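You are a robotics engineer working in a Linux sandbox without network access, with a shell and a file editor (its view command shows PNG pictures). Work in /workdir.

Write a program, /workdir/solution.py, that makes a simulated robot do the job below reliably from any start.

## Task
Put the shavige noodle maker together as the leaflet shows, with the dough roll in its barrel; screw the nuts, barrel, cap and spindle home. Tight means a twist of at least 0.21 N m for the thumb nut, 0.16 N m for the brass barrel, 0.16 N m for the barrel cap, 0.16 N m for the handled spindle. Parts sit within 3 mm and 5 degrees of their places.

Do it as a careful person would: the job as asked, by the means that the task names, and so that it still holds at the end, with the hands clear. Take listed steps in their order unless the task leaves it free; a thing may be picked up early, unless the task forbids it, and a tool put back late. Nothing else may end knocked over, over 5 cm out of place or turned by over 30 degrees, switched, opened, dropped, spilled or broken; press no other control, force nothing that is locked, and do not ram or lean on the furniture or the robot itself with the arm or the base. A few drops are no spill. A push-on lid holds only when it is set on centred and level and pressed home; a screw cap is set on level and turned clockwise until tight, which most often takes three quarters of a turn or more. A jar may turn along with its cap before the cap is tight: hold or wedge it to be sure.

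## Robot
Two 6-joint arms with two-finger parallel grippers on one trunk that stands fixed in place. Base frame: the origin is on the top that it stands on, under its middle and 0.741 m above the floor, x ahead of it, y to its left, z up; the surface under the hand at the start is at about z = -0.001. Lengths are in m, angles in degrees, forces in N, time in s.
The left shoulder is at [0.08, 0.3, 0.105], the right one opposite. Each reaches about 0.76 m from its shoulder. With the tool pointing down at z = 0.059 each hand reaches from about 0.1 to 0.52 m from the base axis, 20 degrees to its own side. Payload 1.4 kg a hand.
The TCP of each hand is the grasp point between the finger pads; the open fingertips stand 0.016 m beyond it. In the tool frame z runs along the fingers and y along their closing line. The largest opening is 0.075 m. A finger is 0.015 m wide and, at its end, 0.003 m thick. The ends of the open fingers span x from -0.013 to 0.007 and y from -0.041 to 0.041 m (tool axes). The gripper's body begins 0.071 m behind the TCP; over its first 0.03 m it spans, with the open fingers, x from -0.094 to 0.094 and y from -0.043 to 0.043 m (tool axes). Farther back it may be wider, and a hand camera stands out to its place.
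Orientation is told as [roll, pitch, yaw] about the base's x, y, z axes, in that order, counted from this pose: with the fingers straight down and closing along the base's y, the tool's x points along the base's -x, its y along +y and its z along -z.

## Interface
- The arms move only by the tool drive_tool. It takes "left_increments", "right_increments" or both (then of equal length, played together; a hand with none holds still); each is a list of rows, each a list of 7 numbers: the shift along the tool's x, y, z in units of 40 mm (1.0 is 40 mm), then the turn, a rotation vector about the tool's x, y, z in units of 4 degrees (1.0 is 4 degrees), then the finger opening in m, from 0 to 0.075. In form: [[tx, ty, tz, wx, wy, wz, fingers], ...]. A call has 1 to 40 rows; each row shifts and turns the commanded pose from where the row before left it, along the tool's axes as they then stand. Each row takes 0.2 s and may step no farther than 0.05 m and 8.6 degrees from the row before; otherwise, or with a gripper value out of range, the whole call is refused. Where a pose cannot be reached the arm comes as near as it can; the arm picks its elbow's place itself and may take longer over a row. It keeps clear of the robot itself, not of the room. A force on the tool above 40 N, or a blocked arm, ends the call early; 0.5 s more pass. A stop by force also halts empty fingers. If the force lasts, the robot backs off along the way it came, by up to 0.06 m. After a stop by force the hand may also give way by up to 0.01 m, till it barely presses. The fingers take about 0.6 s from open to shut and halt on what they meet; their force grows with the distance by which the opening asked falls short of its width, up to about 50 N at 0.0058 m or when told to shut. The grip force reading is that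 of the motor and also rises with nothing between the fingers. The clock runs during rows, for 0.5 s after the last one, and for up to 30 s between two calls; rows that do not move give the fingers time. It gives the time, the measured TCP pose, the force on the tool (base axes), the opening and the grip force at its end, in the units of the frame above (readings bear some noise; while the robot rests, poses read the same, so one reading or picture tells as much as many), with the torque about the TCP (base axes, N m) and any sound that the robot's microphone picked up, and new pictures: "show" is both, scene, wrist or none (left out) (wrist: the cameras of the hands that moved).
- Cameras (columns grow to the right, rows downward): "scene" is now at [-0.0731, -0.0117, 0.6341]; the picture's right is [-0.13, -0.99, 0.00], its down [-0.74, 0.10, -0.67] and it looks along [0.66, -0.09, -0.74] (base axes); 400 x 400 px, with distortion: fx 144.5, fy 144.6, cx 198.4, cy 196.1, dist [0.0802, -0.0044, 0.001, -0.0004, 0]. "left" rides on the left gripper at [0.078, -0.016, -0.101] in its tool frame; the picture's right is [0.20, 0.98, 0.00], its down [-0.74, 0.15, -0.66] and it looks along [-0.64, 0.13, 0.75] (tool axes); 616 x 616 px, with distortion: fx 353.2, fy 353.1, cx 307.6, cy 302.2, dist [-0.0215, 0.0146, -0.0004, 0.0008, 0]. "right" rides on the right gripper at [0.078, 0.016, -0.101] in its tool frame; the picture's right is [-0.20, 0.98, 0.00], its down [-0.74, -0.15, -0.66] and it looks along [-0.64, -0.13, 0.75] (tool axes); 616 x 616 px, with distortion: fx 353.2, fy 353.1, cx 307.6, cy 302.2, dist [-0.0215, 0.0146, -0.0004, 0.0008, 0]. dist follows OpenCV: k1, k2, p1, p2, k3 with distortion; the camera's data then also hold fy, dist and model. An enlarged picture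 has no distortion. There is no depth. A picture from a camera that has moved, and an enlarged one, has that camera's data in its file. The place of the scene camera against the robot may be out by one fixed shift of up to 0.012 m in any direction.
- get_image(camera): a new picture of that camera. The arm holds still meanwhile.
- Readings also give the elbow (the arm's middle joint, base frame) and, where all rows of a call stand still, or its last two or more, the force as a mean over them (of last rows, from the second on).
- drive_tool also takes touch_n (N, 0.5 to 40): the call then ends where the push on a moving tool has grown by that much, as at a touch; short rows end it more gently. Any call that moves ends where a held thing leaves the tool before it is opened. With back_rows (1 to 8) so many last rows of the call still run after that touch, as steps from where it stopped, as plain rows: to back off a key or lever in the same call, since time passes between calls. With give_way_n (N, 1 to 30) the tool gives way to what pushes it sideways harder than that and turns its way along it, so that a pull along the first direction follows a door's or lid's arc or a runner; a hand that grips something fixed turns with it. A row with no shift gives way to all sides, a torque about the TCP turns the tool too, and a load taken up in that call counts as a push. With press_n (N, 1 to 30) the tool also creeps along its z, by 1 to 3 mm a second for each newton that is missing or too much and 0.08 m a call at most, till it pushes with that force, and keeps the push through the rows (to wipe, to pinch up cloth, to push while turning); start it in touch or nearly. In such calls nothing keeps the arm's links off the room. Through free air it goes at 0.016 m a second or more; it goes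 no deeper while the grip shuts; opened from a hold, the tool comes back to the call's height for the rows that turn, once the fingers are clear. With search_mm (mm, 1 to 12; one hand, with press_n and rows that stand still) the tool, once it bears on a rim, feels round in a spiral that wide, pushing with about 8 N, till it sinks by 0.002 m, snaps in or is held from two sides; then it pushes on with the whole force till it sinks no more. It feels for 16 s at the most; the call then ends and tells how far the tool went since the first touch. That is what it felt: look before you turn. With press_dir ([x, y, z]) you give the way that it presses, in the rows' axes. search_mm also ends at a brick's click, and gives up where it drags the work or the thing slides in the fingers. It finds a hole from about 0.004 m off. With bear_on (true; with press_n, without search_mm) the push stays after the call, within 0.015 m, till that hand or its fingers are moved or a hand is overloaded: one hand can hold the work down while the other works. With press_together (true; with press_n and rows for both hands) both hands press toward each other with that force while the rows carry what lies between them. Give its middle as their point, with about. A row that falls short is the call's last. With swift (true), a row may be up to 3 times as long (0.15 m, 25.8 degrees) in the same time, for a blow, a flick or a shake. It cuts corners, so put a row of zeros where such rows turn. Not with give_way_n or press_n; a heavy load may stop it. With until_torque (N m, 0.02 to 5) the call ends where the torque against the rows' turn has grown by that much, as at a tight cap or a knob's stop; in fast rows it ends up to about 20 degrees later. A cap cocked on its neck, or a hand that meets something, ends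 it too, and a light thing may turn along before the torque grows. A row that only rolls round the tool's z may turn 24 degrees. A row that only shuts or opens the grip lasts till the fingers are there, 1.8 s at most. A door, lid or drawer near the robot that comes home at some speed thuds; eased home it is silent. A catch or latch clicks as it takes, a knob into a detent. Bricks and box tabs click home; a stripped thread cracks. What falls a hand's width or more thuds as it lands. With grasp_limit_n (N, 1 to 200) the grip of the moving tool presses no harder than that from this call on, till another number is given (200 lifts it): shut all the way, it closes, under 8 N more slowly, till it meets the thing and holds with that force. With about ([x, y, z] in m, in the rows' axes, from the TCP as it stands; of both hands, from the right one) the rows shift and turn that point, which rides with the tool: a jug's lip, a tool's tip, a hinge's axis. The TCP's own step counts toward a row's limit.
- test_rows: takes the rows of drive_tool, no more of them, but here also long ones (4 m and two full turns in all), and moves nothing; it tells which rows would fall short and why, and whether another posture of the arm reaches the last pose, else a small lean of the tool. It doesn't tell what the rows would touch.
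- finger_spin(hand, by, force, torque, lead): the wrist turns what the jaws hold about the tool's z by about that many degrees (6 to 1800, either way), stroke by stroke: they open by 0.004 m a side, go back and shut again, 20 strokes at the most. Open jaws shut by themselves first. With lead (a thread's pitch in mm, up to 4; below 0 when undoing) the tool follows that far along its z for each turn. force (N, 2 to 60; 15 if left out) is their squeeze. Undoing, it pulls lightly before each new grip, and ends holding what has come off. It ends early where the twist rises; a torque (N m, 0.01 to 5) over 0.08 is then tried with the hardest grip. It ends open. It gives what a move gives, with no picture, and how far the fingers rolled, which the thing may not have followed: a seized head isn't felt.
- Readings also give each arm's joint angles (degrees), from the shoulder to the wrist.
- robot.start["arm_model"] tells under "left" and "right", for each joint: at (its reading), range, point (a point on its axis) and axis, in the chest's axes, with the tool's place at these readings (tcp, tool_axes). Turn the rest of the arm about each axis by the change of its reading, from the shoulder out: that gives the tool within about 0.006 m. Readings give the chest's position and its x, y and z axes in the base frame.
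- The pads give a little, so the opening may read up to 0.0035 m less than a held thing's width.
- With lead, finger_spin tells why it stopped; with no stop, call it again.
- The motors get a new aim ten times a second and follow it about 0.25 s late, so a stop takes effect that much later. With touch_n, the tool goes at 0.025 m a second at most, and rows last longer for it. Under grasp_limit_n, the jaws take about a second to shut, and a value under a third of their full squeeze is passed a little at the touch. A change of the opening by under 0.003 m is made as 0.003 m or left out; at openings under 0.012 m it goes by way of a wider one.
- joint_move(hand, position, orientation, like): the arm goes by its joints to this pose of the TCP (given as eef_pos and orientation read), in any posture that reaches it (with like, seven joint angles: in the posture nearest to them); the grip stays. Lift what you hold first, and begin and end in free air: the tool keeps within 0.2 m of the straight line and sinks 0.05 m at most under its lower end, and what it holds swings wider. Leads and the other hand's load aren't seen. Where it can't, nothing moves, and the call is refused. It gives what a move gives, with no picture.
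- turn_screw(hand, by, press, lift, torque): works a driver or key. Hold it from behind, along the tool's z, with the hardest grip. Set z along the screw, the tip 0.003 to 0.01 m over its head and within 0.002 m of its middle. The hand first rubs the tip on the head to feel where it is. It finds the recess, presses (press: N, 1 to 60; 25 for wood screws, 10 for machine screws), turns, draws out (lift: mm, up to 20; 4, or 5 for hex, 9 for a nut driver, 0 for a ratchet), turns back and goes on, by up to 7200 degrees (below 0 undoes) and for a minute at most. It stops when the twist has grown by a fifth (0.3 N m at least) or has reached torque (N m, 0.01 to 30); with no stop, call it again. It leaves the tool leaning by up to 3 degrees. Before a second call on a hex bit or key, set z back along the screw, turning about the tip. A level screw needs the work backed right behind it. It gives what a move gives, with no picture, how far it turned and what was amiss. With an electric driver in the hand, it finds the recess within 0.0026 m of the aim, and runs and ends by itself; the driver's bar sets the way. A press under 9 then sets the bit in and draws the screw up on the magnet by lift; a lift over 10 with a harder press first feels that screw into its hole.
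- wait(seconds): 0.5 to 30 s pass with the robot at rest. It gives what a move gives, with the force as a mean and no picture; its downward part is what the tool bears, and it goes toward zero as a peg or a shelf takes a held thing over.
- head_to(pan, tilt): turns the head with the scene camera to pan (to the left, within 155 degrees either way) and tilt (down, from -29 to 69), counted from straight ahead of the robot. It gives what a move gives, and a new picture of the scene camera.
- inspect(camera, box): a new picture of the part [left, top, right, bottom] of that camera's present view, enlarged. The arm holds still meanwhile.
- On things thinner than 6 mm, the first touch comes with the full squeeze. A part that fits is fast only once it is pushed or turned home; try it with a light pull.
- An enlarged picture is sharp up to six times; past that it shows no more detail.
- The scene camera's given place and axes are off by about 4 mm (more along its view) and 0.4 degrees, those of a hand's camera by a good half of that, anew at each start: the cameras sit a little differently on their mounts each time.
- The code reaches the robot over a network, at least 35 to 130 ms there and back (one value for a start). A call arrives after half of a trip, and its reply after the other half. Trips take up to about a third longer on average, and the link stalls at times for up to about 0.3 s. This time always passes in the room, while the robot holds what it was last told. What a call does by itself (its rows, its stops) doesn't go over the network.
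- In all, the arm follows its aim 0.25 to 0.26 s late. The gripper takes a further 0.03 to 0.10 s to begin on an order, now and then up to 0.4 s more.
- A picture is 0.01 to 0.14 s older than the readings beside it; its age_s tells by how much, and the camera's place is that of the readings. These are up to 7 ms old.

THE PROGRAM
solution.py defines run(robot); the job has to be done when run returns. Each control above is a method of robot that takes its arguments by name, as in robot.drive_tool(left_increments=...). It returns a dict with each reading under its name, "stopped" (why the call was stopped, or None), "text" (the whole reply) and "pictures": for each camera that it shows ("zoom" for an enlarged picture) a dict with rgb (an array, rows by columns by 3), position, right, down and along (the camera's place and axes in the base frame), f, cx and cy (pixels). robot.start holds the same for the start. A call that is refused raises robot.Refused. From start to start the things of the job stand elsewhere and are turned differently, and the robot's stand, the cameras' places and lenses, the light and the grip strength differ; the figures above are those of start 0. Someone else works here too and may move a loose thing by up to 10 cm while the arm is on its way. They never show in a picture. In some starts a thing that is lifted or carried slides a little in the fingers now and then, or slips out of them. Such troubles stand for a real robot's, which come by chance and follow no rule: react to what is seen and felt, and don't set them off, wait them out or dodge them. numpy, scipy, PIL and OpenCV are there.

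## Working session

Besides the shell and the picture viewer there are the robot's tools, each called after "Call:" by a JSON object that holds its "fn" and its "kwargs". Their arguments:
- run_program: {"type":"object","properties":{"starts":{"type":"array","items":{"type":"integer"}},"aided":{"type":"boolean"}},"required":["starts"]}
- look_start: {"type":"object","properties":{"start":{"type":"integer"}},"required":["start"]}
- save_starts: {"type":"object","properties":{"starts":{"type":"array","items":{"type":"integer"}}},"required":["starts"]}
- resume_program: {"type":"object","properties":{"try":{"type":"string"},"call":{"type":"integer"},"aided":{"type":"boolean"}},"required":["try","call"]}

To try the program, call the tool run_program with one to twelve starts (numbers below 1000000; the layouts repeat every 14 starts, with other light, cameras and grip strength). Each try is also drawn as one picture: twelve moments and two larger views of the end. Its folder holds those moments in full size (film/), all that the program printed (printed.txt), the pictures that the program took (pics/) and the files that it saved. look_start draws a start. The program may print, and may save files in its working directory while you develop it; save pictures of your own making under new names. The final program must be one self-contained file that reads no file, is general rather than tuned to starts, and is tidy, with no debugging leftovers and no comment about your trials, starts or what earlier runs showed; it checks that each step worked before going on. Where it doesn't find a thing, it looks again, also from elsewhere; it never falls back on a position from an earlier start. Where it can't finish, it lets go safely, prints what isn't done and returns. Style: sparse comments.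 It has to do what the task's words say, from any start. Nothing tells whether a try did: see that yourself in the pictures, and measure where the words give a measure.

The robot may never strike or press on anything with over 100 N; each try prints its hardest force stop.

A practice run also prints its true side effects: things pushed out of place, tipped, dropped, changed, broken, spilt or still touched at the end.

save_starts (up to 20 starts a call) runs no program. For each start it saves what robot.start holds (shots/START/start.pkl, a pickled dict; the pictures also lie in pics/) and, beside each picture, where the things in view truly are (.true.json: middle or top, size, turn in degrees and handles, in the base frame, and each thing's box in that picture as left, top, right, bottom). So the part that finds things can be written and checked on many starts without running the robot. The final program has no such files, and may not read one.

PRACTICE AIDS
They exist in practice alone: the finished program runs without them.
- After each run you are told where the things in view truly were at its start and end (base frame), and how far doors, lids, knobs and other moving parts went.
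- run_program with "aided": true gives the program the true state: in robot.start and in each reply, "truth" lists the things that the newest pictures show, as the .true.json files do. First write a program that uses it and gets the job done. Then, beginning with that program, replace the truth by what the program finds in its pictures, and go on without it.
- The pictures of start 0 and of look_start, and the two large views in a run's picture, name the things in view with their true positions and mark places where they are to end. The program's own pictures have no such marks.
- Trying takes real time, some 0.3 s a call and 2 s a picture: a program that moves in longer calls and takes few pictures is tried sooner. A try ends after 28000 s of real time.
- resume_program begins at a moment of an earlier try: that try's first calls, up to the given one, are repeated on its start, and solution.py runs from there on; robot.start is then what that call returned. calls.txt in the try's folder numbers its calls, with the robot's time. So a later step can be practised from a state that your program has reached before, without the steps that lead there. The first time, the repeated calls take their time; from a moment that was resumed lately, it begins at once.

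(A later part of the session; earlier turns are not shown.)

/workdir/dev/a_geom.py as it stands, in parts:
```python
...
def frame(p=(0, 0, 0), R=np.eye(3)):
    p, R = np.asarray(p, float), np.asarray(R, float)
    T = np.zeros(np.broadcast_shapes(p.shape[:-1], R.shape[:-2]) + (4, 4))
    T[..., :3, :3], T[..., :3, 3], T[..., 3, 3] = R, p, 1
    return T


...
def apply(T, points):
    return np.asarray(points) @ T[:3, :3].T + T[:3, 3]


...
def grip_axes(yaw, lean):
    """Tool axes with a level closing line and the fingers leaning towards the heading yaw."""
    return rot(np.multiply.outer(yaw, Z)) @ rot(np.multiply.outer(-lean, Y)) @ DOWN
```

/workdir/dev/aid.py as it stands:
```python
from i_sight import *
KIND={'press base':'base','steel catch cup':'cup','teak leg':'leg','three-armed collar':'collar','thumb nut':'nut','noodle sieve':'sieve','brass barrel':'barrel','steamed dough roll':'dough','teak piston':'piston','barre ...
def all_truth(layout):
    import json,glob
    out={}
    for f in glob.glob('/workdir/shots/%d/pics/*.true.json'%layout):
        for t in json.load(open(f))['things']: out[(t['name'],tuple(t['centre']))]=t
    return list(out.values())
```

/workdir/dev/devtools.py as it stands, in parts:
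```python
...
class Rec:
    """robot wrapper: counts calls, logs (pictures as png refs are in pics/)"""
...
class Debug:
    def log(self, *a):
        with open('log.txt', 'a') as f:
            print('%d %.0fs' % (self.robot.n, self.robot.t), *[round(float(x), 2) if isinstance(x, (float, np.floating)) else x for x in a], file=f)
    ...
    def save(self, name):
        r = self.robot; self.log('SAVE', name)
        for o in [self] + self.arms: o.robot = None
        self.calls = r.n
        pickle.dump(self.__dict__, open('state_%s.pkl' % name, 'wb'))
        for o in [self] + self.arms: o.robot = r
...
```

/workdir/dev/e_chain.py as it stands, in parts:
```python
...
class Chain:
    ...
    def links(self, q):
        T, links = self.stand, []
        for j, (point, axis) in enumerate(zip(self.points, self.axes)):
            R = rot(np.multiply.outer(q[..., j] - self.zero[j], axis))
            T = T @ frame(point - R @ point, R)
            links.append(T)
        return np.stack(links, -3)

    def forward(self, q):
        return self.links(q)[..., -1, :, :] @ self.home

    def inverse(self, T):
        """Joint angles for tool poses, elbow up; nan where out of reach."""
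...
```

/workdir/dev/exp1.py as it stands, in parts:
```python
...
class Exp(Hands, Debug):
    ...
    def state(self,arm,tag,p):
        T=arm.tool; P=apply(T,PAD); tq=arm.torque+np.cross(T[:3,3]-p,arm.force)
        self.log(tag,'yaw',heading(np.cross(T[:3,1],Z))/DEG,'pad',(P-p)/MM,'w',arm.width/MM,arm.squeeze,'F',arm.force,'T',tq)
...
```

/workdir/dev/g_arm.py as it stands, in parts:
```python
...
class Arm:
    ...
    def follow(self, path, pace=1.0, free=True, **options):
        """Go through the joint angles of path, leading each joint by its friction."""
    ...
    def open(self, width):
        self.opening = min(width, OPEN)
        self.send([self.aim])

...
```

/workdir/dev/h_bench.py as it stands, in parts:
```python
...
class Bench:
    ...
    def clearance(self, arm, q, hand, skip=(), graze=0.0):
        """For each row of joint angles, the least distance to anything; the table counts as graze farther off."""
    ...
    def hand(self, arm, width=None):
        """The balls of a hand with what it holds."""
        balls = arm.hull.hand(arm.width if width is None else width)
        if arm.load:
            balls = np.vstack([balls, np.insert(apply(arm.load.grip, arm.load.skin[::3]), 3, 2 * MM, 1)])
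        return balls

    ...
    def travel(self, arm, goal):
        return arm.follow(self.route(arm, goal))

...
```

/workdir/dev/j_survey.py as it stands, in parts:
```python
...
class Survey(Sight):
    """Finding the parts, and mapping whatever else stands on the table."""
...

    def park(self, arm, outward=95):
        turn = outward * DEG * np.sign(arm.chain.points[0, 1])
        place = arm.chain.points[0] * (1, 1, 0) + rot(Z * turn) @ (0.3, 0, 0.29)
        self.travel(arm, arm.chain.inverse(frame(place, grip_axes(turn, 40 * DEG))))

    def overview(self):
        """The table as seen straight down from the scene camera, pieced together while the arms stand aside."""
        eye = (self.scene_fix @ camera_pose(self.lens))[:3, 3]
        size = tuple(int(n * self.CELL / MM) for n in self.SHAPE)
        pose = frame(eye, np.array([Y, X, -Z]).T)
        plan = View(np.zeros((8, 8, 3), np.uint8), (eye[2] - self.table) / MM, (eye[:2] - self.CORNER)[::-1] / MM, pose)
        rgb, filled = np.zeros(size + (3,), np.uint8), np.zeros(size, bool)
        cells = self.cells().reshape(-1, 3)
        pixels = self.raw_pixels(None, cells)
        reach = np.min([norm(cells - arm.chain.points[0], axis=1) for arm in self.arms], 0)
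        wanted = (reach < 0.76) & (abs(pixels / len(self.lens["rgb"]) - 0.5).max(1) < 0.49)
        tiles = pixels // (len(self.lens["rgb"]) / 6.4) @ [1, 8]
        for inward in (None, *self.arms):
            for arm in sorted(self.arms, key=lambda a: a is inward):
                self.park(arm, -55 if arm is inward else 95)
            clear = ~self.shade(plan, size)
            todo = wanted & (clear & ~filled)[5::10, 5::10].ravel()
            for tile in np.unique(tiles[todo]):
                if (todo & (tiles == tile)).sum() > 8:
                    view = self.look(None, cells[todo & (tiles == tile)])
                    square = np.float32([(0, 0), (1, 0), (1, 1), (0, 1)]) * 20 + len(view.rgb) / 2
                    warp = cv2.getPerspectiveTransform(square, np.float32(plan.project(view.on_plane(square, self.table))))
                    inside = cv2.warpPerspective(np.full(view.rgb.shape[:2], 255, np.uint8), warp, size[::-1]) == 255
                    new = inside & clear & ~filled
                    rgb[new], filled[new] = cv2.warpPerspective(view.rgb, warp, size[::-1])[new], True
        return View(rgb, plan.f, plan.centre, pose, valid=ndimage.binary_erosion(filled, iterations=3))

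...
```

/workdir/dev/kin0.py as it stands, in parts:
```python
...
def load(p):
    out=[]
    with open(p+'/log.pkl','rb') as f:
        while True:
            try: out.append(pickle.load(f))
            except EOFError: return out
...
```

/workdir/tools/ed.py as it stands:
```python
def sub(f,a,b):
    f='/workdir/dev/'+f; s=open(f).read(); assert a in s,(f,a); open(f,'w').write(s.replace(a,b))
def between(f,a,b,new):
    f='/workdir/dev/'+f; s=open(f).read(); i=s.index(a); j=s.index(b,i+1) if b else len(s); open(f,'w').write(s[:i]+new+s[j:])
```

View /workdir/v/a.png

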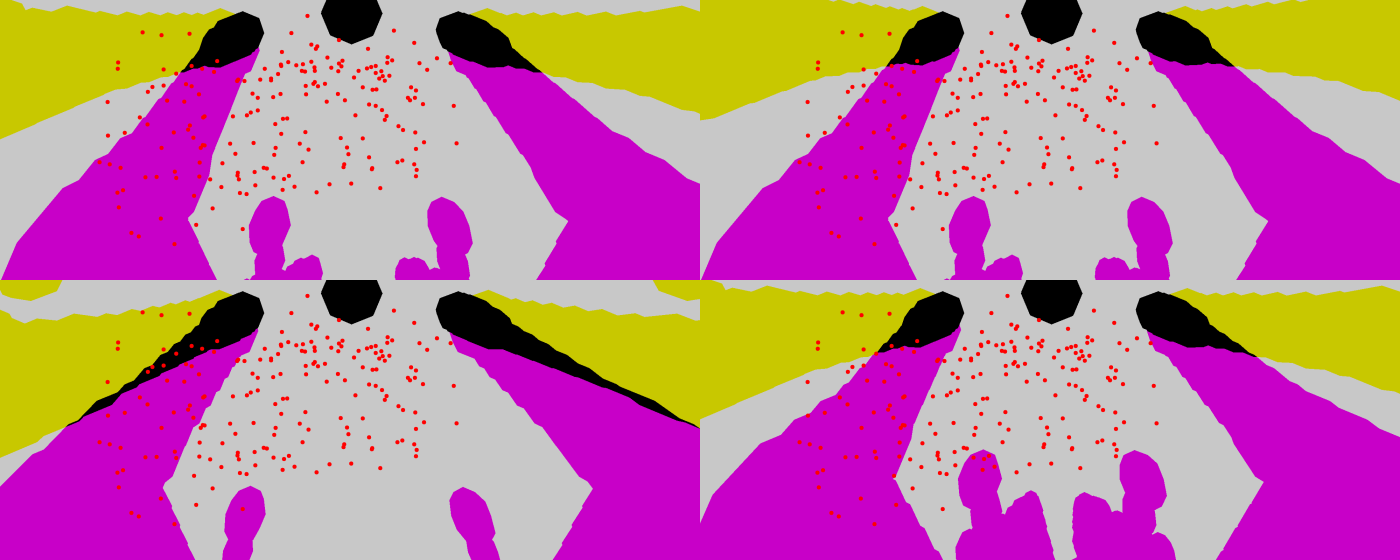

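```bash
cd /workdir && python - <<'E'
import sys; sys.path.insert(0,'tools')
from ed import *
sub('j_survey.py','outward=95','outward=128')
sub('j_survey.py','(0.3, 0, 0.29)','(0.54, 0, 0.23)')
sub('j_survey.py','grip_axes(turn, 40 * DEG)','grip_axes(turn, 40 * DEG)')
sub('j_survey.py','-55 if arm is inward else 95','-45 if arm is inward else 128')
E
sed -i 's/for pair in .*/for pair in [((128,.54,.23,40),(-45,.54,.23,40))]*4:/' /tmp/p.py && python /tmp/p.py | grep '^-\?[0-9]* 0.54' | head -2
cat > solution.py <<'E'
import sys; sys.path.insert(0,'/workdir/dev')
from j_survey import *
from devtools import *
class E(Survey,Debug): pass
def run(robot):
    t=time.time(); e=E(Rec(robot))
    for a in e.arms: a.follow([a.chain.inverse(frame(a.chain.points[0]*(1,1,0)+(0.32,0,0.27),grip_axes(0,35*DEG)))])
    v=e.overview(); cv2.imwrite('over.png',v.rgb[...,::-1]); pickle.dump((v.f,v.centre,v.pose,np.packbits(v.valid)),open('over.pkl','wb')); e.save('over')
    e.log(time.time()-t,time.process_time())
E
```

```text
128 0.54 0.23 40 [nan nan nan nan nan nan]
-45 0.54 0.23 40 [nan nan nan nan nan nan]
```

Call:
{"fn": "run_program", "kwargs": {"starts": [0,1,2,3,4,5,6], "aided": true}}

```text
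start 0: the program crashed; ended at 4 s after 2 calls; force stops 0; side effects: none; picture: runs/029_start0/film.png
truly, at the start (base frame, m): steel catch cup middle [0.34, -0.192, 0.014], turned 87.0 degrees; teak leg middle [0.177, 0.008, 0.029], turned 170.0 degrees; teak leg middle [0.254, 0.278, 0.029], turned -34.0 degrees; teak leg middle [0.476, 0.079, 0.029], turned -93.0 degrees; three-armed collar middle [0.462, 0.184, 0.009], turned 80.0 degrees; noodle sieve middle [0.323, -0.452, 0.005], turned -163.0 degrees; steamed dough roll middle [0.482, -0.155, 0.019], turned 80.0 degrees; teak piston middle [0.398, -0.321, 0.011], turned 92.0 degrees; thumb nut middle [0.19, 0.081, 0.007], turned 49.0 degrees; thumb nut middle [0.323, 0.135, 0.007], turned 34.0 degrees; thumb nut middle [0.204, -0.104, 0.007], turned -110.0 degrees; brass barrel middle [0.5, -0.427, 0.026], turned -151.0 degrees; barrel cap middle [0.149, -0.191, 0.019], turned -68.0 degrees; handled spindle middle [0.192, -0.314, 0.009], turned -76.0 degrees; masoor dal cup middle [0.345, 0.345, 0.019], turned 87.0 degrees; window cup lid middle [0.425, 0.341, 0.009], turned 87.0 degrees
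truly, at the end (base frame, m): steel catch cup middle [0.34, -0.192, 0.014], turned 87.0 degrees; teak leg middle [0.177, 0.008, 0.029], turned 170.0 degrees; teak leg middle [0.254, 0.278, 0.029], turned -34.0 degrees; teak leg middle [0.476, 0.079, 0.029], turned -93.0 degrees; three-armed collar middle [0.462, 0.184, 0.009], turned 80.0 degrees; noodle sieve middle [0.323, -0.452, 0.005], turned -163.0 degrees; steamed dough roll middle [0.482, -0.155, 0.019], turned 80.0 degrees; teak piston middle [0.398, -0.321, 0.011], turned 92.0 degrees; thumb nut middle [0.19, 0.081, 0.007], turned 49.0 degrees; thumb nut middle [0.323, 0.135, 0.007], turned 34.0 degrees; thumb nut middle [0.204, -0.104, 0.007], turned -110.0 degrees; brass barrel middle [0.5, -0.427, 0.026], turned -151.0 degrees; barrel cap middle [0.149, -0.191, 0.019], turned -68.0 degrees; handled spindle middle [0.192, -0.314, 0.009], turned -76.0 degrees; masoor dal cup middle [0.345, 0.345, 0.019], turned 87.0 degrees; window cup lid middle [0.425, 0.341, 0.009], turned 87.0 degrees
Traceback (most recent call last):
  File "solution.py", line 8, in run
    v=e.overview(); cv2.imwrite('over.png',v.rgb[...,::-1]); pickle.dump((v.f,v.centre,v.pose,np.packbits(v.valid)),open('over.pkl','wb')); e.save('over')
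  File "/workdir/dev/j_survey.py", line 34, in overview
    self.park(arm, -45 if arm is inward else 128)
    ~~~~~~~~~^^^^^^^^^^^^^^^^^^^^^^^^^^^^^^^^^^^^
  File "/workdir/dev/j_survey.py", line 18, in park
    self.travel(arm, arm.chain.inverse(frame(place, grip_axes(turn, 40 * DEG))))
    ~~~~~~~~~~~^^^^^^^^^^^^^^^^^^^^^^^^^^^^^^^^^^^^^^^^^^^^^^^^^^^^^^^^^^^^^^^^^
  File "/workdir/dev/h_bench.py", line 103, in travel
    return arm.follow(self.route(arm, goal))
                      ~~~~~~~~~~^^^^^^^^^^^
  File "/workdir/dev/h_bench.py", line 81, in route
    if joined(*ends):
       ~~~~~~^^^^^^^
  File "/workdir/dev/h_bench.py", line 78, in joined
    way = np.linspace(a, b, int(norm((b - a) * [1, 1, 1, .6, .6, .4]) / (2.5 * DEG)) + 2)
                            ~~~^^^^^^^^^^^^^^^^^^^^^^^^^^^^^^^^^^^^^^^^^^^^^^^^^^^^^
ValueError: cannot convert float NaN to integer

start 1: the program crashed; ended at 5 s after 2 calls; force stops 0; side effects: none; picture: runs/029_start1/film.png
truly, at the start (base frame, m): steel catch cup middle [0.254, -0.679, 0.009], turned 79.0 degrees; teak leg middle [0.469, 0.001, 0.024], turned 70.0 degrees; teak leg middle [0.101, 0.047, 0.024], turned 174.0 degrees; teak leg middle [0.191, -0.098, 0.024], turned -171.0 degrees; three-armed collar middle [0.391, -0.118, 0.004], turned 96.0 degrees; noodle sieve middle [0.143, -0.377, 0.0], turned 71.0 degrees; steamed dough roll middle [0.462, -0.484, 0.014], turned 149.0 degrees; teak piston middle [0.51, -0.654, 0.007], turned 124.0 degrees; thumb nut middle [0.192, -0.224, 0.002], turned 6.0 degrees; thumb nut middle [0.235, -0.035, 0.002], turned -108.0 degrees; thumb nut middle [0.296, 0.015, 0.002], turned 26.0 degrees; brass barrel middle [0.309, -0.558, 0.021],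 turned 155.0 degrees; barrel cap middle [0.614, -0.607, 0.015], turned 11.0 degrees; handled spindle middle [0.469, -0.578, 0.004], turned -167.0 degrees; chilli powder cup middle [0.397, 0.255, 0.014], turned 94.0 degrees; cardamom cup middle [0.317, 0.25, 0.014], turned 94.0 degrees
truly, at the end (base frame, m): teak leg middle [0.469, 0.001, 0.024], turned 70.0 degrees; teak leg middle [0.101, 0.047, 0.024], turned 174.0 degrees; teak leg middle [0.191, -0.098, 0.024], turned -171.0 degrees; three-armed collar middle [0.391, -0.118, 0.004], turned 96.0 degrees; steamed dough roll middle [0.462, -0.484, 0.014], turned 149.0 degrees; teak piston middle [0.51, -0.654, 0.007], turned 124.0 degrees; thumb nut middle [0.192, -0.224, 0.002], turned 6.0 degrees; thumb nut middle [0.235, -0.035, 0.002], turned -108.0 degrees; thumb nut middle [0.296, 0.015, 0.002], turned 26.0 degrees; brass barrel middle [0.309, -0.558, 0.021], turned 155.0 degrees; barrel cap middle [0.614, -0.607, 0.015], turned 11.0 degrees; handled spindle middle [0.469, -0.578, 0.004], turned -167.0 degrees; chilli powder cup middle [0.397, 0.255, 0.014], turned 94.0 degrees; cardamom cup middle [0.317, 0.25, 0.014], turned 94.0 degrees; press base middle [0.356, -0.303, 0.042], turned -86.0 degrees; window cup lid middle [0.477, 0.26, 0.004], turned 94.0 degrees
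Traceback (most recent call last):
  File "solution.py", line 8, in run
    v=e.overview(); cv2.imwrite('over.png',v.rgb[...,::-1]); pickle.dump((v.f,v.centre,v.pose,np.packbits(v.valid)),open('over.pkl','wb')); e.save('over')
  File "/workdir/dev/j_survey.py", line 34, in overview
    self.park(arm, -45 if arm is inward else 128)
    ~~~~~~~~~^^^^^^^^^^^^^^^^^^^^^^^^^^^^^^^^^^^^
  File "/workdir/dev/j_survey.py", line 18, in park
    self.travel(arm, arm.chain.inverse(frame(place, grip_axes(turn, 40 * DEG))))
    ~~~~~~~~~~~^^^^^^^^^^^^^^^^^^^^^^^^^^^^^^^^^^^^^^^^^^^^^^^^^^^^^^^^^^^^^^^^^
  File "/workdir/dev/h_bench.py", line 103, in travel
    return arm.follow(self.route(arm, goal))
                      ~~~~~~~~~~^^^^^^^^^^^
  File "/workdir/dev/h_bench.py", line 81, in route
    if joined(*ends):
       ~~~~~~^^^^^^^
  File "/workdir/dev/h_bench.py", line 78, in joined
    way = np.linspace(a, b, int(norm((b - a) * [1, 1, 1, .6, .6, .4]) / (2.5 * DEG)) + 2)
                            ~~~^^^^^^^^^^^^^^^^^^^^^^^^^^^^^^^^^^^^^^^^^^^^^^^^^^^^^
ValueError: cannot convert float NaN to integer

start 2: the program crashed; ended at 4 s after 2 calls; force stops 0; side effects: none; picture: runs/029_start2/film.png
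truly, at the start (base frame, m): steel catch cup middle [0.297, -0.411, 0.01], turned -12.0 degrees; teak leg middle [0.455, -0.182, 0.025], turned 80.0 degrees; teak leg middle [0.162, -0.125, 0.025], turned 62.0 degrees; teak leg middle [0.224, -0.122, 0.025], turned 27.0 degrees; three-armed collar middle [0.432, -0.017, 0.005], turned 174.0 degrees; noodle sieve middle [0.065, -0.455, 0.001], turned 86.0 degrees; steamed dough roll middle [0.21, -0.551, 0.013], turned -131.0 degrees; teak piston middle [0.205, -0.461, 0.008], turned -39.0 degrees; thumb nut middle [0.223, 0.063, 0.003], turned 135.0 degrees; thumb nut middle [0.178, -0.204, 0.003], turned -64.0 degrees; thumb nut middle [0.116, -0.193, 0.003], turned -155.0 degrees; brass barrel middle [0.329, -0.124, 0.023], turned -176.0 degrees; barrel cap middle [0.343, -0.671, 0.016], turned -145.0 degrees; handled spindle middle [0.505, -0.64, 0.005], turned 174.0 degrees; chilli powder cup middle [0.431, 0.285, 0.015], turned 84.0 degrees; cardamom cup middle [0.351, 0.293, 0.015], turned 84.0 degrees
truly, at the end (base frame, m): steel catch cup middle [0.297, -0.411, 0.01], turned -12.0 degrees; teak leg middle [0.455, -0.182, 0.025], turned 80.0 degrees; teak leg middle [0.162, -0.125, 0.025], turned 62.0 degrees; teak leg middle [0.224, -0.122, 0.025], turned 27.0 degrees; three-armed collar middle [0.432, -0.017, 0.005], turned 174.0 degrees; noodle sieve middle [0.065, -0.455, 0.001], turned 86.0 degrees; thumb nut middle [0.223, 0.063, 0.003], turned 135.0 degrees; thumb nut middle [0.178, -0.204, 0.003], turned -64.0 degrees; thumb nut middle [0.116, -0.193, 0.003], turned -155.0 degrees; brass barrel middle [0.329, -0.124, 0.023], turned -176.0 degrees; handled spindle middle [0.505, -0.64, 0.005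], turned 174.0 degrees; cardamom cup middle [0.351, 0.293, 0.015], turned 84.0 degrees; chilli powder cup middle [0.431, 0.285, 0.015], turned 84.0 degrees; turmeric cup middle [0.343, 0.214, 0.015], turned 84.0 degrees; mustard seed cup middle [0.271, 0.301, 0.015], turned 84.0 degrees; press base middle [0.298, -0.259, 0.043], turned -96.0 degrees
Traceback (most recent call last):
  File "solution.py", line 8, in run
    v=e.overview(); cv2.imwrite('over.png',v.rgb[...,::-1]); pickle.dump((v.f,v.centre,v.pose,np.packbits(v.valid)),open('over.pkl','wb')); e.save('over')
  File "/workdir/dev/j_survey.py", line 34, in overview
    self.park(arm, -45 if arm is inward else 128)
    ~~~~~~~~~^^^^^^^^^^^^^^^^^^^^^^^^^^^^^^^^^^^^
  File "/workdir/dev/j_survey.py", line 18, in park
    self.travel(arm, arm.chain.inverse(frame(place, grip_axes(turn, 40 * DEG))))
    ~~~~~~~~~~~^^^^^^^^^^^^^^^^^^^^^^^^^^^^^^^^^^^^^^^^^^^^^^^^^^^^^^^^^^^^^^^^^
  File "/workdir/dev/h_bench.py", line 103, in travel
    return arm.follow(self.route(arm, goal))
                      ~~~~~~~~~~^^^^^^^^^^^
  File "/workdir/dev/h_bench.py", line 81, in route
    if joined(*ends):
       ~~~~~~^^^^^^^
  File "/workdir/dev/h_bench.py", line 78, in joined
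    way = np.linspace(a, b, int(norm((b - a) * [1, 1, 1, .6, .6, .4]) / (2.5 * DEG)) + 2)
                            ~~~^^^^^^^^^^^^^^^^^^^^^^^^^^^^^^^^^^^^^^^^^^^^^^^^^^^^^
ValueError: cannot convert float NaN to integer

start 3: the program crashed; ended at 4 s after 2 calls; force stops 0; side effects: none; picture: runs/029_start3/film.png
truly, at the start (base frame, m): steel catch cup middle [0.29, -0.289, 0.011], turned 165.0 degrees; teak leg middle [0.344, 0.032, 0.026], turned -99.0 degrees; teak leg middle [0.24, 0.161, 0.026], turned -42.0 degrees; teak leg middle [0.267, 0.085, 0.026], turned 17.0 degrees; three-armed collar middle [0.42, 0.146, 0.006], turned -101.0 degrees; noodle sieve middle [0.299, -0.412, 0.002], turned -77.0 degrees; steamed dough roll middle [0.434, -0.232, 0.016], turned -88.0 degrees; teak piston middle [0.099, -0.093, 0.008], turned -110.0 degrees; thumb nut middle [0.183, 0.11, 0.004], turned 104.0 degrees; thumb nut middle [0.148, -0.032, 0.004], turned 92.0 degrees; thumb nut middle [0.147, 0.195, 0.004], turned -58.0 degrees; brass barrel middle [0.189, -0.291, 0.023], turned 108.0 degrees; barrel cap middle [0.443, -0.486, 0.016], turned -107.0 degrees; handled spindle middle [0.405, -0.346, 0.034], turned 1.0 degrees; window cup lid middle [0.399, 0.293, 0.006], turned 83.0 degrees; masoor dal cup middle [0.32, 0.302, 0.016], turned 83.0 degrees
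truly, at the end (base frame, m): steel catch cup middle [0.29, -0.289, 0.011], turned 165.0 degrees; teak leg middle [0.344, 0.032, 0.026], turned -99.0 degrees; teak leg middle [0.24, 0.161, 0.026], turned -42.0 degrees; teak leg middle [0.267, 0.085, 0.026], turned 17.0 degrees; three-armed collar middle [0.42, 0.146, 0.006], turned -101.0 degrees; noodle sieve middle [0.299, -0.412, 0.002], turned -77.0 degrees; steamed dough roll middle [0.434, -0.232, 0.016], turned -88.0 degrees; teak piston middle [0.099, -0.093, 0.008], turned -110.0 degrees; thumb nut middle [0.183, 0.11, 0.004], turned 104.0 degrees; thumb nut middle [0.148, -0.032, 0.004], turned 92.0 degrees; thumb nut middle [0.147, 0.195, 0.004], turned -58.0 degrees; brass barrel middle [0.189, -0.291, 0.023], turned 108.0 degrees; barrel cap middle [0.443, -0.486, 0.016], turned -107.0 degrees; handled spindle middle [0.405, -0.346, 0.034], turned 1.0 degrees; masoor dal cup middle [0.32, 0.302, 0.016], turned 83.0 degrees; window cup lid middle [0.399, 0.293, 0.006], turned 83.0 degrees
Traceback (most recent call last):
  File "solution.py", line 8, in run
    v=e.overview(); cv2.imwrite('over.png',v.rgb[...,::-1]); pickle.dump((v.f,v.centre,v.pose,np.packbits(v.valid)),open('over.pkl','wb')); e.save('over')
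  File "/workdir/dev/j_survey.py", line 34, in overview
    self.park(arm, -45 if arm is inward else 128)
    ~~~~~~~~~^^^^^^^^^^^^^^^^^^^^^^^^^^^^^^^^^^^^
  File "/workdir/dev/j_survey.py", line 18, in park
    self.travel(arm, arm.chain.inverse(frame(place, grip_axes(turn, 40 * DEG))))
    ~~~~~~~~~~~^^^^^^^^^^^^^^^^^^^^^^^^^^^^^^^^^^^^^^^^^^^^^^^^^^^^^^^^^^^^^^^^^
  File "/workdir/dev/h_bench.py", line 103, in travel
    return arm.follow(self.route(arm, goal))
                      ~~~~~~~~~~^^^^^^^^^^^
  File "/workdir/dev/h_bench.py", line 81, in route
    if joined(*ends):
       ~~~~~~^^^^^^^
  File "/workdir/dev/h_bench.py", line 78, in joined
    way = np.linspace(a, b, int(norm((b - a) * [1, 1, 1, .6, .6, .4]) / (2.5 * DEG)) + 2)
                            ~~~^^^^^^^^^^^^^^^^^^^^^^^^^^^^^^^^^^^^^^^^^^^^^^^^^^^^^
ValueError: cannot convert float NaN to integer

start 4: the program crashed; ended at 5 s after 2 calls; force stops 0; side effects: none; picture: runs/029_start4/film.png
truly, at the start (base frame, m): steel catch cup middle [0.164, -0.524, 0.007], turned 132.0 degrees; teak leg middle [0.212, 0.07, 0.022], turned 26.0 degrees; teak leg middle [0.011, -0.119, 0.022], turned 62.0 degrees; teak leg middle [0.124, 0.101, 0.022], turned 124.0 degrees; three-armed collar middle [0.387, -0.009, 0.002], turned -87.0 degrees; noodle sieve middle [0.259, -0.472, -0.002], turned 129.0 degrees; steamed dough roll middle [0.352, -0.438, 0.012], turned 169.0 degrees; teak piston middle [0.635, -0.596, 0.005], turned 162.0 degrees; thumb nut middle [0.096, -0.11, 0.0], turned 52.0 degrees; thumb nut middle [0.146, -0.176, 0.0], turned -76.0 degrees; thumb nut middle [0.162, -0.053, 0.0], turned 166.0 degrees; brass barrel middle [0.157, -0.409, 0.02], turned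 -58.0 degrees; barrel cap middle [0.435, -0.639, 0.013], turned -131.0 degrees; handled spindle middle [0.618, -0.473, 0.037], turned 64.0 degrees; chilli powder cup middle [0.341, 0.305, 0.012], turned 96.0 degrees; window cup lid middle [0.42, 0.314, 0.002], turned 96.0 degrees
truly, at the end (base frame, m): steel catch cup middle [0.164, -0.524, 0.007], turned 132.0 degrees; teak leg middle [0.212, 0.07, 0.022], turned 26.0 degrees; teak leg middle [0.011, -0.119, 0.022], turned 62.0 degrees; teak leg middle [0.124, 0.101, 0.022], turned 124.0 degrees; three-armed collar middle [0.387, -0.009, 0.002], turned -87.0 degrees; noodle sieve middle [0.259, -0.472, -0.002], turned 129.0 degrees; steamed dough roll middle [0.352, -0.438, 0.012], turned 169.0 degrees; teak piston middle [0.635, -0.596, 0.005], turned 162.0 degrees; thumb nut middle [0.096, -0.11, 0.0], turned 52.0 degrees; thumb nut middle [0.146, -0.176, 0.0], turned -76.0 degrees; thumb nut middle [0.162, -0.053, 0.0], turned 166.0 degrees; barrel cap middle [0.435, -0.639, 0.013], turned -131.0 degrees; handled spindle middle [0.618, -0.473, 0.037], turned 64.0 degrees; chilli powder cup middle [0.341, 0.305, 0.012], turned 96.0 degrees; window cup lid middle [0.42, 0.314, 0.002], turned 96.0 degrees; press base middle [0.328, -0.255, 0.04], turned -84.0 degrees
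Traceback (most recent call last):
  File "solution.py", line 8, in run
    v=e.overview(); cv2.imwrite('over.png',v.rgb[...,::-1]); pickle.dump((v.f,v.centre,v.pose,np.packbits(v.valid)),open('over.pkl','wb')); e.save('over')
  File "/workdir/dev/j_survey.py", line 34, in overview
    self.park(arm, -45 if arm is inward else 128)
    ~~~~~~~~~^^^^^^^^^^^^^^^^^^^^^^^^^^^^^^^^^^^^
  File "/workdir/dev/j_survey.py", line 18, in park
    self.travel(arm, arm.chain.inverse(frame(place, grip_axes(turn, 40 * DEG))))
    ~~~~~~~~~~~^^^^^^^^^^^^^^^^^^^^^^^^^^^^^^^^^^^^^^^^^^^^^^^^^^^^^^^^^^^^^^^^^
  File "/workdir/dev/h_bench.py", line 103, in travel
    return arm.follow(self.route(arm, goal))
                      ~~~~~~~~~~^^^^^^^^^^^
  File "/workdir/dev/h_bench.py", line 81, in route
    if joined(*ends):
       ~~~~~~^^^^^^^
  File "/workdir/dev/h_bench.py", line 78, in joined
    way = np.linspace(a, b, int(norm((b - a) * [1, 1, 1, .6, .6, .4]) / (2.5 * DEG)) + 2)
                            ~~~^^^^^^^^^^^^^^^^^^^^^^^^^^^^^^^^^^^^^^^^^^^^^^^^^^^^^
ValueError: cannot convert float NaN to integer

start 5: the program crashed; ended at 5 s after 2 calls; force stops 0; side effects: none; picture: runs/029_start5/film.png
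truly, at the start (base frame, m): steel catch cup middle [0.25, -0.513, 0.009], turned -161.0 degrees; teak leg middle [0.426, -0.238, 0.024], turned -178.0 degrees; teak leg middle [0.388, -0.007, 0.024], turned -121.0 degrees; teak leg middle [0.101, -0.096, 0.024], turned 180.0 degrees; three-armed collar middle [0.375, -0.142, 0.004], turned 177.0 degrees; noodle sieve middle [0.165, -0.242, 0.0], turned -179.0 degrees; steamed dough roll middle [0.42, -0.699, 0.012], turned -137.0 degrees; teak piston middle [0.144, -0.652, 0.007], turned -137.0 degrees; thumb nut middle [0.514, -0.095, 0.002], turned 51.0 degrees; thumb nut middle [0.207, -0.071, 0.002], turned -141.0 degrees; thumb nut middle [0.173, -0.385, 0.002], turned 74.0 degrees; brass barrel middle [0.331, -0.619, 0.022], turned -23.0 degrees; barrel cap middle [0.066, -0.524, 0.015], turned -158.0 degrees; handled spindle middle [0.554, -0.653, 0.004], turned -67.0 degrees; chilli powder cup middle [0.388, 0.212, 0.014], turned 88.0 degrees; round spice tin middle [0.317, 0.369, 0.027], turned -92.0 degrees
truly, at the end (base frame, m): steel catch cup middle [0.25, -0.513, 0.009], turned -161.0 degrees; teak leg middle [0.426, -0.238, 0.024], turned -178.0 degrees; teak leg middle [0.388, -0.007, 0.024], turned -121.0 degrees; teak leg middle [0.101, -0.096, 0.024], turned 180.0 degrees; three-armed collar middle [0.375, -0.142, 0.004], turned 177.0 degrees; noodle sieve middle [0.165, -0.242, 0.0], turned -179.0 degrees; steamed dough roll middle [0.42, -0.699, 0.012], turned -137.0 degrees; teak piston middle [0.144, -0.652, 0.007], turned -137.0 degrees; thumb nut middle [0.514, -0.095, 0.002], turned 51.0 degrees; thumb nut middle [0.207, -0.071, 0.002], turned -141.0 degrees; brass barrel middle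 [0.331, -0.619, 0.022], turned -23.0 degrees; barrel cap middle [0.066, -0.524, 0.015], turned -158.0 degrees; handled spindle middle [0.554, -0.653, 0.004], turned -67.0 degrees; chilli powder cup middle [0.388, 0.212, 0.014], turned 88.0 degrees; round spice tin middle [0.317, 0.369, 0.027], turned -92.0 degrees; cardamom cup middle [0.308, 0.214, 0.014], turned 88.0 degrees
Traceback (most recent call last):
  File "solution.py", line 8, in run
    v=e.overview(); cv2.imwrite('over.png',v.rgb[...,::-1]); pickle.dump((v.f,v.centre,v.pose,np.packbits(v.valid)),open('over.pkl','wb')); e.save('over')
  File "/workdir/dev/j_survey.py", line 34, in overview
    self.park(arm, -45 if arm is inward else 128)
    ~~~~~~~~~^^^^^^^^^^^^^^^^^^^^^^^^^^^^^^^^^^^^
  File "/workdir/dev/j_survey.py", line 18, in park
    self.travel(arm, arm.chain.inverse(frame(place, grip_axes(turn, 40 * DEG))))
    ~~~~~~~~~~~^^^^^^^^^^^^^^^^^^^^^^^^^^^^^^^^^^^^^^^^^^^^^^^^^^^^^^^^^^^^^^^^^
  File "/workdir/dev/h_bench.py", line 103, in travel
    return arm.follow(self.route(arm, goal))
                      ~~~~~~~~~~^^^^^^^^^^^
  File "/workdir/dev/h_bench.py", line 81, in route
    if joined(*ends):
       ~~~~~~^^^^^^^
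  File "/workdir/dev/h_bench.py", line 78, in joined
    way = np.linspace(a, b, int(norm((b - a) * [1, 1, 1, .6, .6, .4]) / (2.5 * DEG)) + 2)
                            ~~~^^^^^^^^^^^^^^^^^^^^^^^^^^^^^^^^^^^^^^^^^^^^^^^^^^^^^
ValueError: cannot convert float NaN to integer

start 6: the program crashed; ended at 4 s after 2 calls; force stops 0; side effects: none; picture: runs/029_start6/film.png
truly, at the start (base frame, m): steel catch cup middle [0.195, -0.223, 0.006], turned -37.0 degrees; teak leg middle [0.253, 0.198, 0.021], turned 39.0 degrees; teak leg middle [0.207, 0.166, 0.021], turned -175.0 degrees; teak leg middle [0.149, 0.069, 0.021], turned -129.0 degrees; three-armed collar middle [0.373, 0.209, 0.001], turned -74.0 degrees; noodle sieve middle [0.134, -0.064, -0.003], turned 77.0 degrees; steamed dough roll middle [0.376, -0.408, 0.009], turned 177.0 degrees; teak piston middle [0.198, -0.319, 0.004], turned -166.0 degrees; thumb nut middle [0.092, 0.182, -0.001], turned 137.0 degrees; thumb nut middle [0.451, 0.062, -0.001], turned -53.0 degrees; thumb nut middle [0.141, 0.12, -0.001], turned 67.0 degrees; brass barrel middle [0.309, -0.208, 0.019], turned 12.0 degrees; barrel cap middle [0.369, -0.335, 0.012], turned 101.0 degrees; handled spindle middle [0.458, -0.271, 0.0], turned -93.0 degrees; window cup lid middle [0.377, 0.356, 0.001], turned 91.0 degrees; spindle holder middle [0.471, -0.312, 0.009], turned 91.0 degrees
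truly, at the end (base frame, m): steel catch cup middle [0.195, -0.223, 0.006], turned -37.0 degrees; teak leg middle [0.253, 0.198, 0.021], turned 39.0 degrees; teak leg middle [0.207, 0.166, 0.021], turned -175.0 degrees; teak leg middle [0.149, 0.069, 0.021], turned -129.0 degrees; three-armed collar middle [0.373, 0.209, 0.001], turned -74.0 degrees; noodle sieve middle [0.134, -0.064, -0.003], turned 77.0 degrees; steamed dough roll middle [0.376, -0.408, 0.009], turned 177.0 degrees; teak piston middle [0.198, -0.319, 0.004], turned -166.0 degrees; thumb nut middle [0.092, 0.182, -0.001], turned 137.0 degrees; thumb nut middle [0.451, 0.062, -0.001], turned -53.0 degrees; thumb nut middle [0.141, 0.12, -0.001], turned 67.0 degrees; brass barrel middle [0.309, -0.208, 0.019], turned 12.0 degrees; barrel cap middle [0.369, -0.335, 0.012], turned 101.0 degrees; handled spindle middle [0.458, -0.271, 0.0], turned -93.0 degrees; masoor dal cup middle [0.297, 0.354, 0.011], turned 91.0 degrees; window cup lid middle [0.377, 0.356, 0.001], turned 91.0 degrees
Traceback (most recent call last):
  File "solution.py", line 8, in run
    v=e.overview(); cv2.imwrite('over.png',v.rgb[...,::-1]); pickle.dump((v.f,v.centre,v.pose,np.packbits(v.valid)),open('over.pkl','wb')); e.save('over')
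  File "/workdir/dev/j_survey.py", line 34, in overview
    self.park(arm, -45 if arm is inward else 128)
    ~~~~~~~~~^^^^^^^^^^^^^^^^^^^^^^^^^^^^^^^^^^^^
  File "/workdir/dev/j_survey.py", line 18, in park
    self.travel(arm, arm.chain.inverse(frame(place, grip_axes(turn, 40 * DEG))))
    ~~~~~~~~~~~^^^^^^^^^^^^^^^^^^^^^^^^^^^^^^^^^^^^^^^^^^^^^^^^^^^^^^^^^^^^^^^^^
  File "/workdir/dev/h_bench.py", line 103, in travel
    return arm.follow(self.route(arm, goal))
                      ~~~~~~~~~~^^^^^^^^^^^
  File "/workdir/dev/h_bench.py", line 81, in route
    if joined(*ends):
       ~~~~~~^^^^^^^
  File "/workdir/dev/h_bench.py", line 78, in joined
    way = np.linspace(a, b, int(norm((b - a) * [1, 1, 1, .6, .6, .4]) / (2.5 * DEG)) + 2)
                            ~~~^^^^^^^^^^^^^^^^^^^^^^^^^^^^^^^^^^^^^^^^^^^^^^^^^^^^^
ValueError: cannot convert float NaN to integer
```

```bash
cd /workdir && cat > /tmp/p2.py <<'E'
import sys; sys.path.insert(0,'/workdir/dev')
from j_survey import *
import pickle
np.set_printoptions(precision=3,suppress=True)
class R: pass
r=R(); r.start=pickle.load(open('shots/10/start.pkl','rb'))
s=Survey(r); a=s.arms[0]
for q in [(0,35,130,70,90,0),(0,35,120,40,90,0),(0,40,140,75,90,0),(0,40,150,85,90,0),(0,30,125,80,90,0)]:
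    q=np.array(q)*DEG; T=a.chain.forward(q); print(q/DEG,T[:3,3],T[:3,2],a.chain.inverse(T)/DEG, [apply(L,p) for L,p in zip(a.chain.links(q)[2:4],a.chain.points[2:4])])
E
python /tmp/p2.py
```

```text
[  0.  35. 130.  70.  90.   0.] [ 0.131  0.3   -0.002] [-0.819  0.    -0.573] [  0.  35. 130.  70.  90.   0.] [array([0.231, 0.3  , 0.321]), array([0.353, 0.3  , 0.1  ])]
[  0.  35. 120.  40.  90.   0.] [ 0.285  0.3   -0.096] [-0.259  0.    -0.966] [  0.  35. 120.  40.  90.   0.] [array([0.231, 0.3  , 0.321]), array([0.389, 0.3  , 0.124])]
[  0.  40. 140.  75.  90.   0.] [0.066 0.3   0.042] [-0.966  0.    -0.259] [  0.  40. 140.  75.  90.   0.] [array([0.25 , 0.3  , 0.307]), array([0.31 , 0.3  , 0.062])]
[  0.  40. 150.  85.  90.   0.] [0.031 0.3   0.12 ] [-0.996  0.     0.087] [  0.  40. 150.  85.  90.   0.] [array([0.25 , 0.3  , 0.307]), array([0.266, 0.3  , 0.055])]
[  0.  30. 125.  80.  90.   0.] [0.148 0.3   0.035] [-0.819  0.    -0.573] [  0.  30. 125.  80.  90.   0.] [array([0.212, 0.3  , 0.333]), array([0.37 , 0.3  , 0.137])]
```

```bash
cd /workdir && python - <<'E'
import sys; sys.path.insert(0,'tools')
from ed import *
between('j_survey.py','    def park','    def overview','''    def park(self, arm, outward=128):
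        self.travel(arm, np.array([outward * np.sign(arm.chain.points[0, 1]), 32, 38, 80, 90, 0]) * DEG)

''')
E
sed -i 's/^for q in .*/for q in [(0,32,38,80,90,0),(128,32,38,80,90,0),(-45,32,38,80,90,0)]:/' /tmp/p2.py; python /tmp/p2.py
cat > dev/fake.py <<'E'
"""Offline stand-in: kinematic robot without pictures."""
from i_sight import *
import pickle
class Fake:
    class Refused(Exception): pass
    def __init__(s,layout):
        s.start=pickle.load(open('/workdir/shots/%d/start.pkl'%layout,'rb')); s.state={k:v for k,v in s.start.items() if k.startswith(('left_','right_'))}; s.n=0; s.t=0; s.truth=[]
    def drive_tool(s,**k):
        s.n+=1
        for side in ('left','right'):
            rows=k.get(side+'_increments')
            if not rows: continue
            T=frame(s.state[side+'_eef_pos'],Rotation.from_euler('xyz',s.state[side+'_orientation'],degrees=True).as_matrix()@DOWN)
            m=3 if k.get('swift') else 1
            for r in np.array(rows):
                assert norm(r[:3])*.04<=.05*m and norm(r[3:6])*4<=8.6*m and 0<=r[6]<=.075
                T=T@frame(r[:3]*.04,rot(r[3:6]*4*DEG))
            s.t+=.2*len(rows)+.6
            s.state[side+'_eef_pos']=T[:3,3]; s.state[side+'_orientation']=Rotation.from_matrix(T[:3,:3]@DOWN).as_euler('xyz',degrees=True); s.state[side+'_width']=r[6]
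        return dict(s.state,stopped=None,text='')
E
cat > /tmp/p3.py <<'E'
import sys; sys.path.insert(0,'/workdir/dev')
from j_survey import *
from fake import Fake
import time
for l in (0,5):
    s=Survey(Fake(l)); t=time.time()
    for a in s.arms: a.follow([a.chain.inverse(frame(a.chain.points[0]*(1,1,0)+(0.32,0,0.27),grip_axes(0,35*DEG)))])
    for inward in (None,*s.arms):
        for arm in sorted(s.arms,key=lambda a:a is inward): s.park(arm,-45 if arm is inward else 128)
    print(time.time()-t,s.robot.t)
E
python /tmp/p3.py
```

```text
[ 0. 32. 38. 80. 90.  0.] [0.512 0.3   0.239] [ 0.5    0.    -0.866] [ 0. 32. 38. 80. 90.  0.] [array([0.22 , 0.3  , 0.329]), array([0.43 , 0.3  , 0.469])]
[128.  32.  38.  80.  90.   0.] [-0.218 -0.056  0.239] [-0.308 -0.394 -0.866] [128.  32.  38.  80.  90.  -0.] [array([-0.038,  0.174,  0.329]), array([-0.168,  0.009,  0.469])]
[-45.  32.  38.  80.  90.   0.] [0.379 0.619 0.239] [ 0.353  0.353 -0.866] [-45.  32.  38.  80.  90.  -0.] [array([0.173, 0.413, 0.329]), array([0.321, 0.561, 0.469])]Traceback (most recent call last):
  File "/tmp/p3.py", line 9, in <module>
    for arm in sorted(s.arms,key=lambda a:a is inward): s.park(arm,-45 if arm is inward else 128)
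                                                        ~~~~~~^^^^^^^^^^^^^^^^^^^^^^^^^^^^^^^^^^^
  File "/workdir/dev/j_survey.py", line 16, in park
    self.travel(arm, np.array([outward * np.sign(arm.chain.points[0, 1]), 32, 38, 80, 90, 0]) * DEG)
    ~~~~~~~~~~~^^^^^^^^^^^^^^^^^^^^^^^^^^^^^^^^^^^^^^^^^^^^^^^^^^^^^^^^^^^^^^^^^^^^^^^^^^^^^^^^^^^^^
  File "/workdir/dev/h_bench.py", line 103, in travel
    return arm.follow(self.route(arm, goal))
                      ~~~~~~~~~~^^^^^^^^^^^
  File "/workdir/dev/h_bench.py", line 100, in route
    raise Trouble("no clear way for the %s arm" % arm.side)
a_geom.Trouble: no clear way for the left arm
```

```bash
cd /workdir && sed -i 's/np.array(\[outward \* np.sign/np.array([-outward * np.sign/' dev/j_survey.py && python /tmp/p3.py
```

```text
Traceback (most recent call last):
  File "/tmp/p3.py", line 9, in <module>
    for arm in sorted(s.arms,key=lambda a:a is inward): s.park(arm,-45 if arm is inward else 128)
                                                        ~~~~~~^^^^^^^^^^^^^^^^^^^^^^^^^^^^^^^^^^^
  File "/workdir/dev/j_survey.py", line 16, in park
    self.travel(arm, np.array([-outward * np.sign(arm.chain.points[0, 1]), 32, 38, 80, 90, 0]) * DEG)
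    ~~~~~~~~~~~^^^^^^^^^^^^^^^^^^^^^^^^^^^^^^^^^^^^^^^^^^^^^^^^^^^^^^^^^^^^^^^^^^^^^^^^^^^^^^^^^^^^^^
  File "/workdir/dev/h_bench.py", line 103, in travel
    return arm.follow(self.route(arm, goal))
                      ~~~~~~~~~~^^^^^^^^^^^
  File "/workdir/dev/h_bench.py", line 100, in route
    raise Trouble("no clear way for the %s arm" % arm.side)
a_geom.Trouble: no clear way for the right arm
```

```bash
cd /workdir && cat >> /tmp/p2.py <<'E'
for a in s.arms:
    print(a.chain.limits[0]/DEG, a.chain.axes[0])
    for o in (128,-45):
        q=np.array([-o*np.sign(a.chain.points[0,1]),32,38,80,90,0])*DEG; print(a.chain.forward(q)[:3,3], s.clearance(a,q[None],s.hand(a)))
E
python /tmp/p2.py | tail -6
```

```text
[-148.  173.] [ 0.  0. -1.]
[-0.218  0.656  0.239] [0.03]
[ 0.379 -0.019  0.239] [0.03]
[-148.  173.] [0. 0. 1.]
[-0.218  0.056  0.239] [0.03]
[ 0.379 -0.619  0.239] [0.03]
```

```bash
cd /workdir && sed -i 's/np.array(\[-outward \* np.sign(arm.chain.points\[0, 1\]),/np.array([-outward,/' dev/j_survey.py && python /tmp/p3.py
```

```text
0.18600225448608398 41.6
0.1768481731414795 42.6
```

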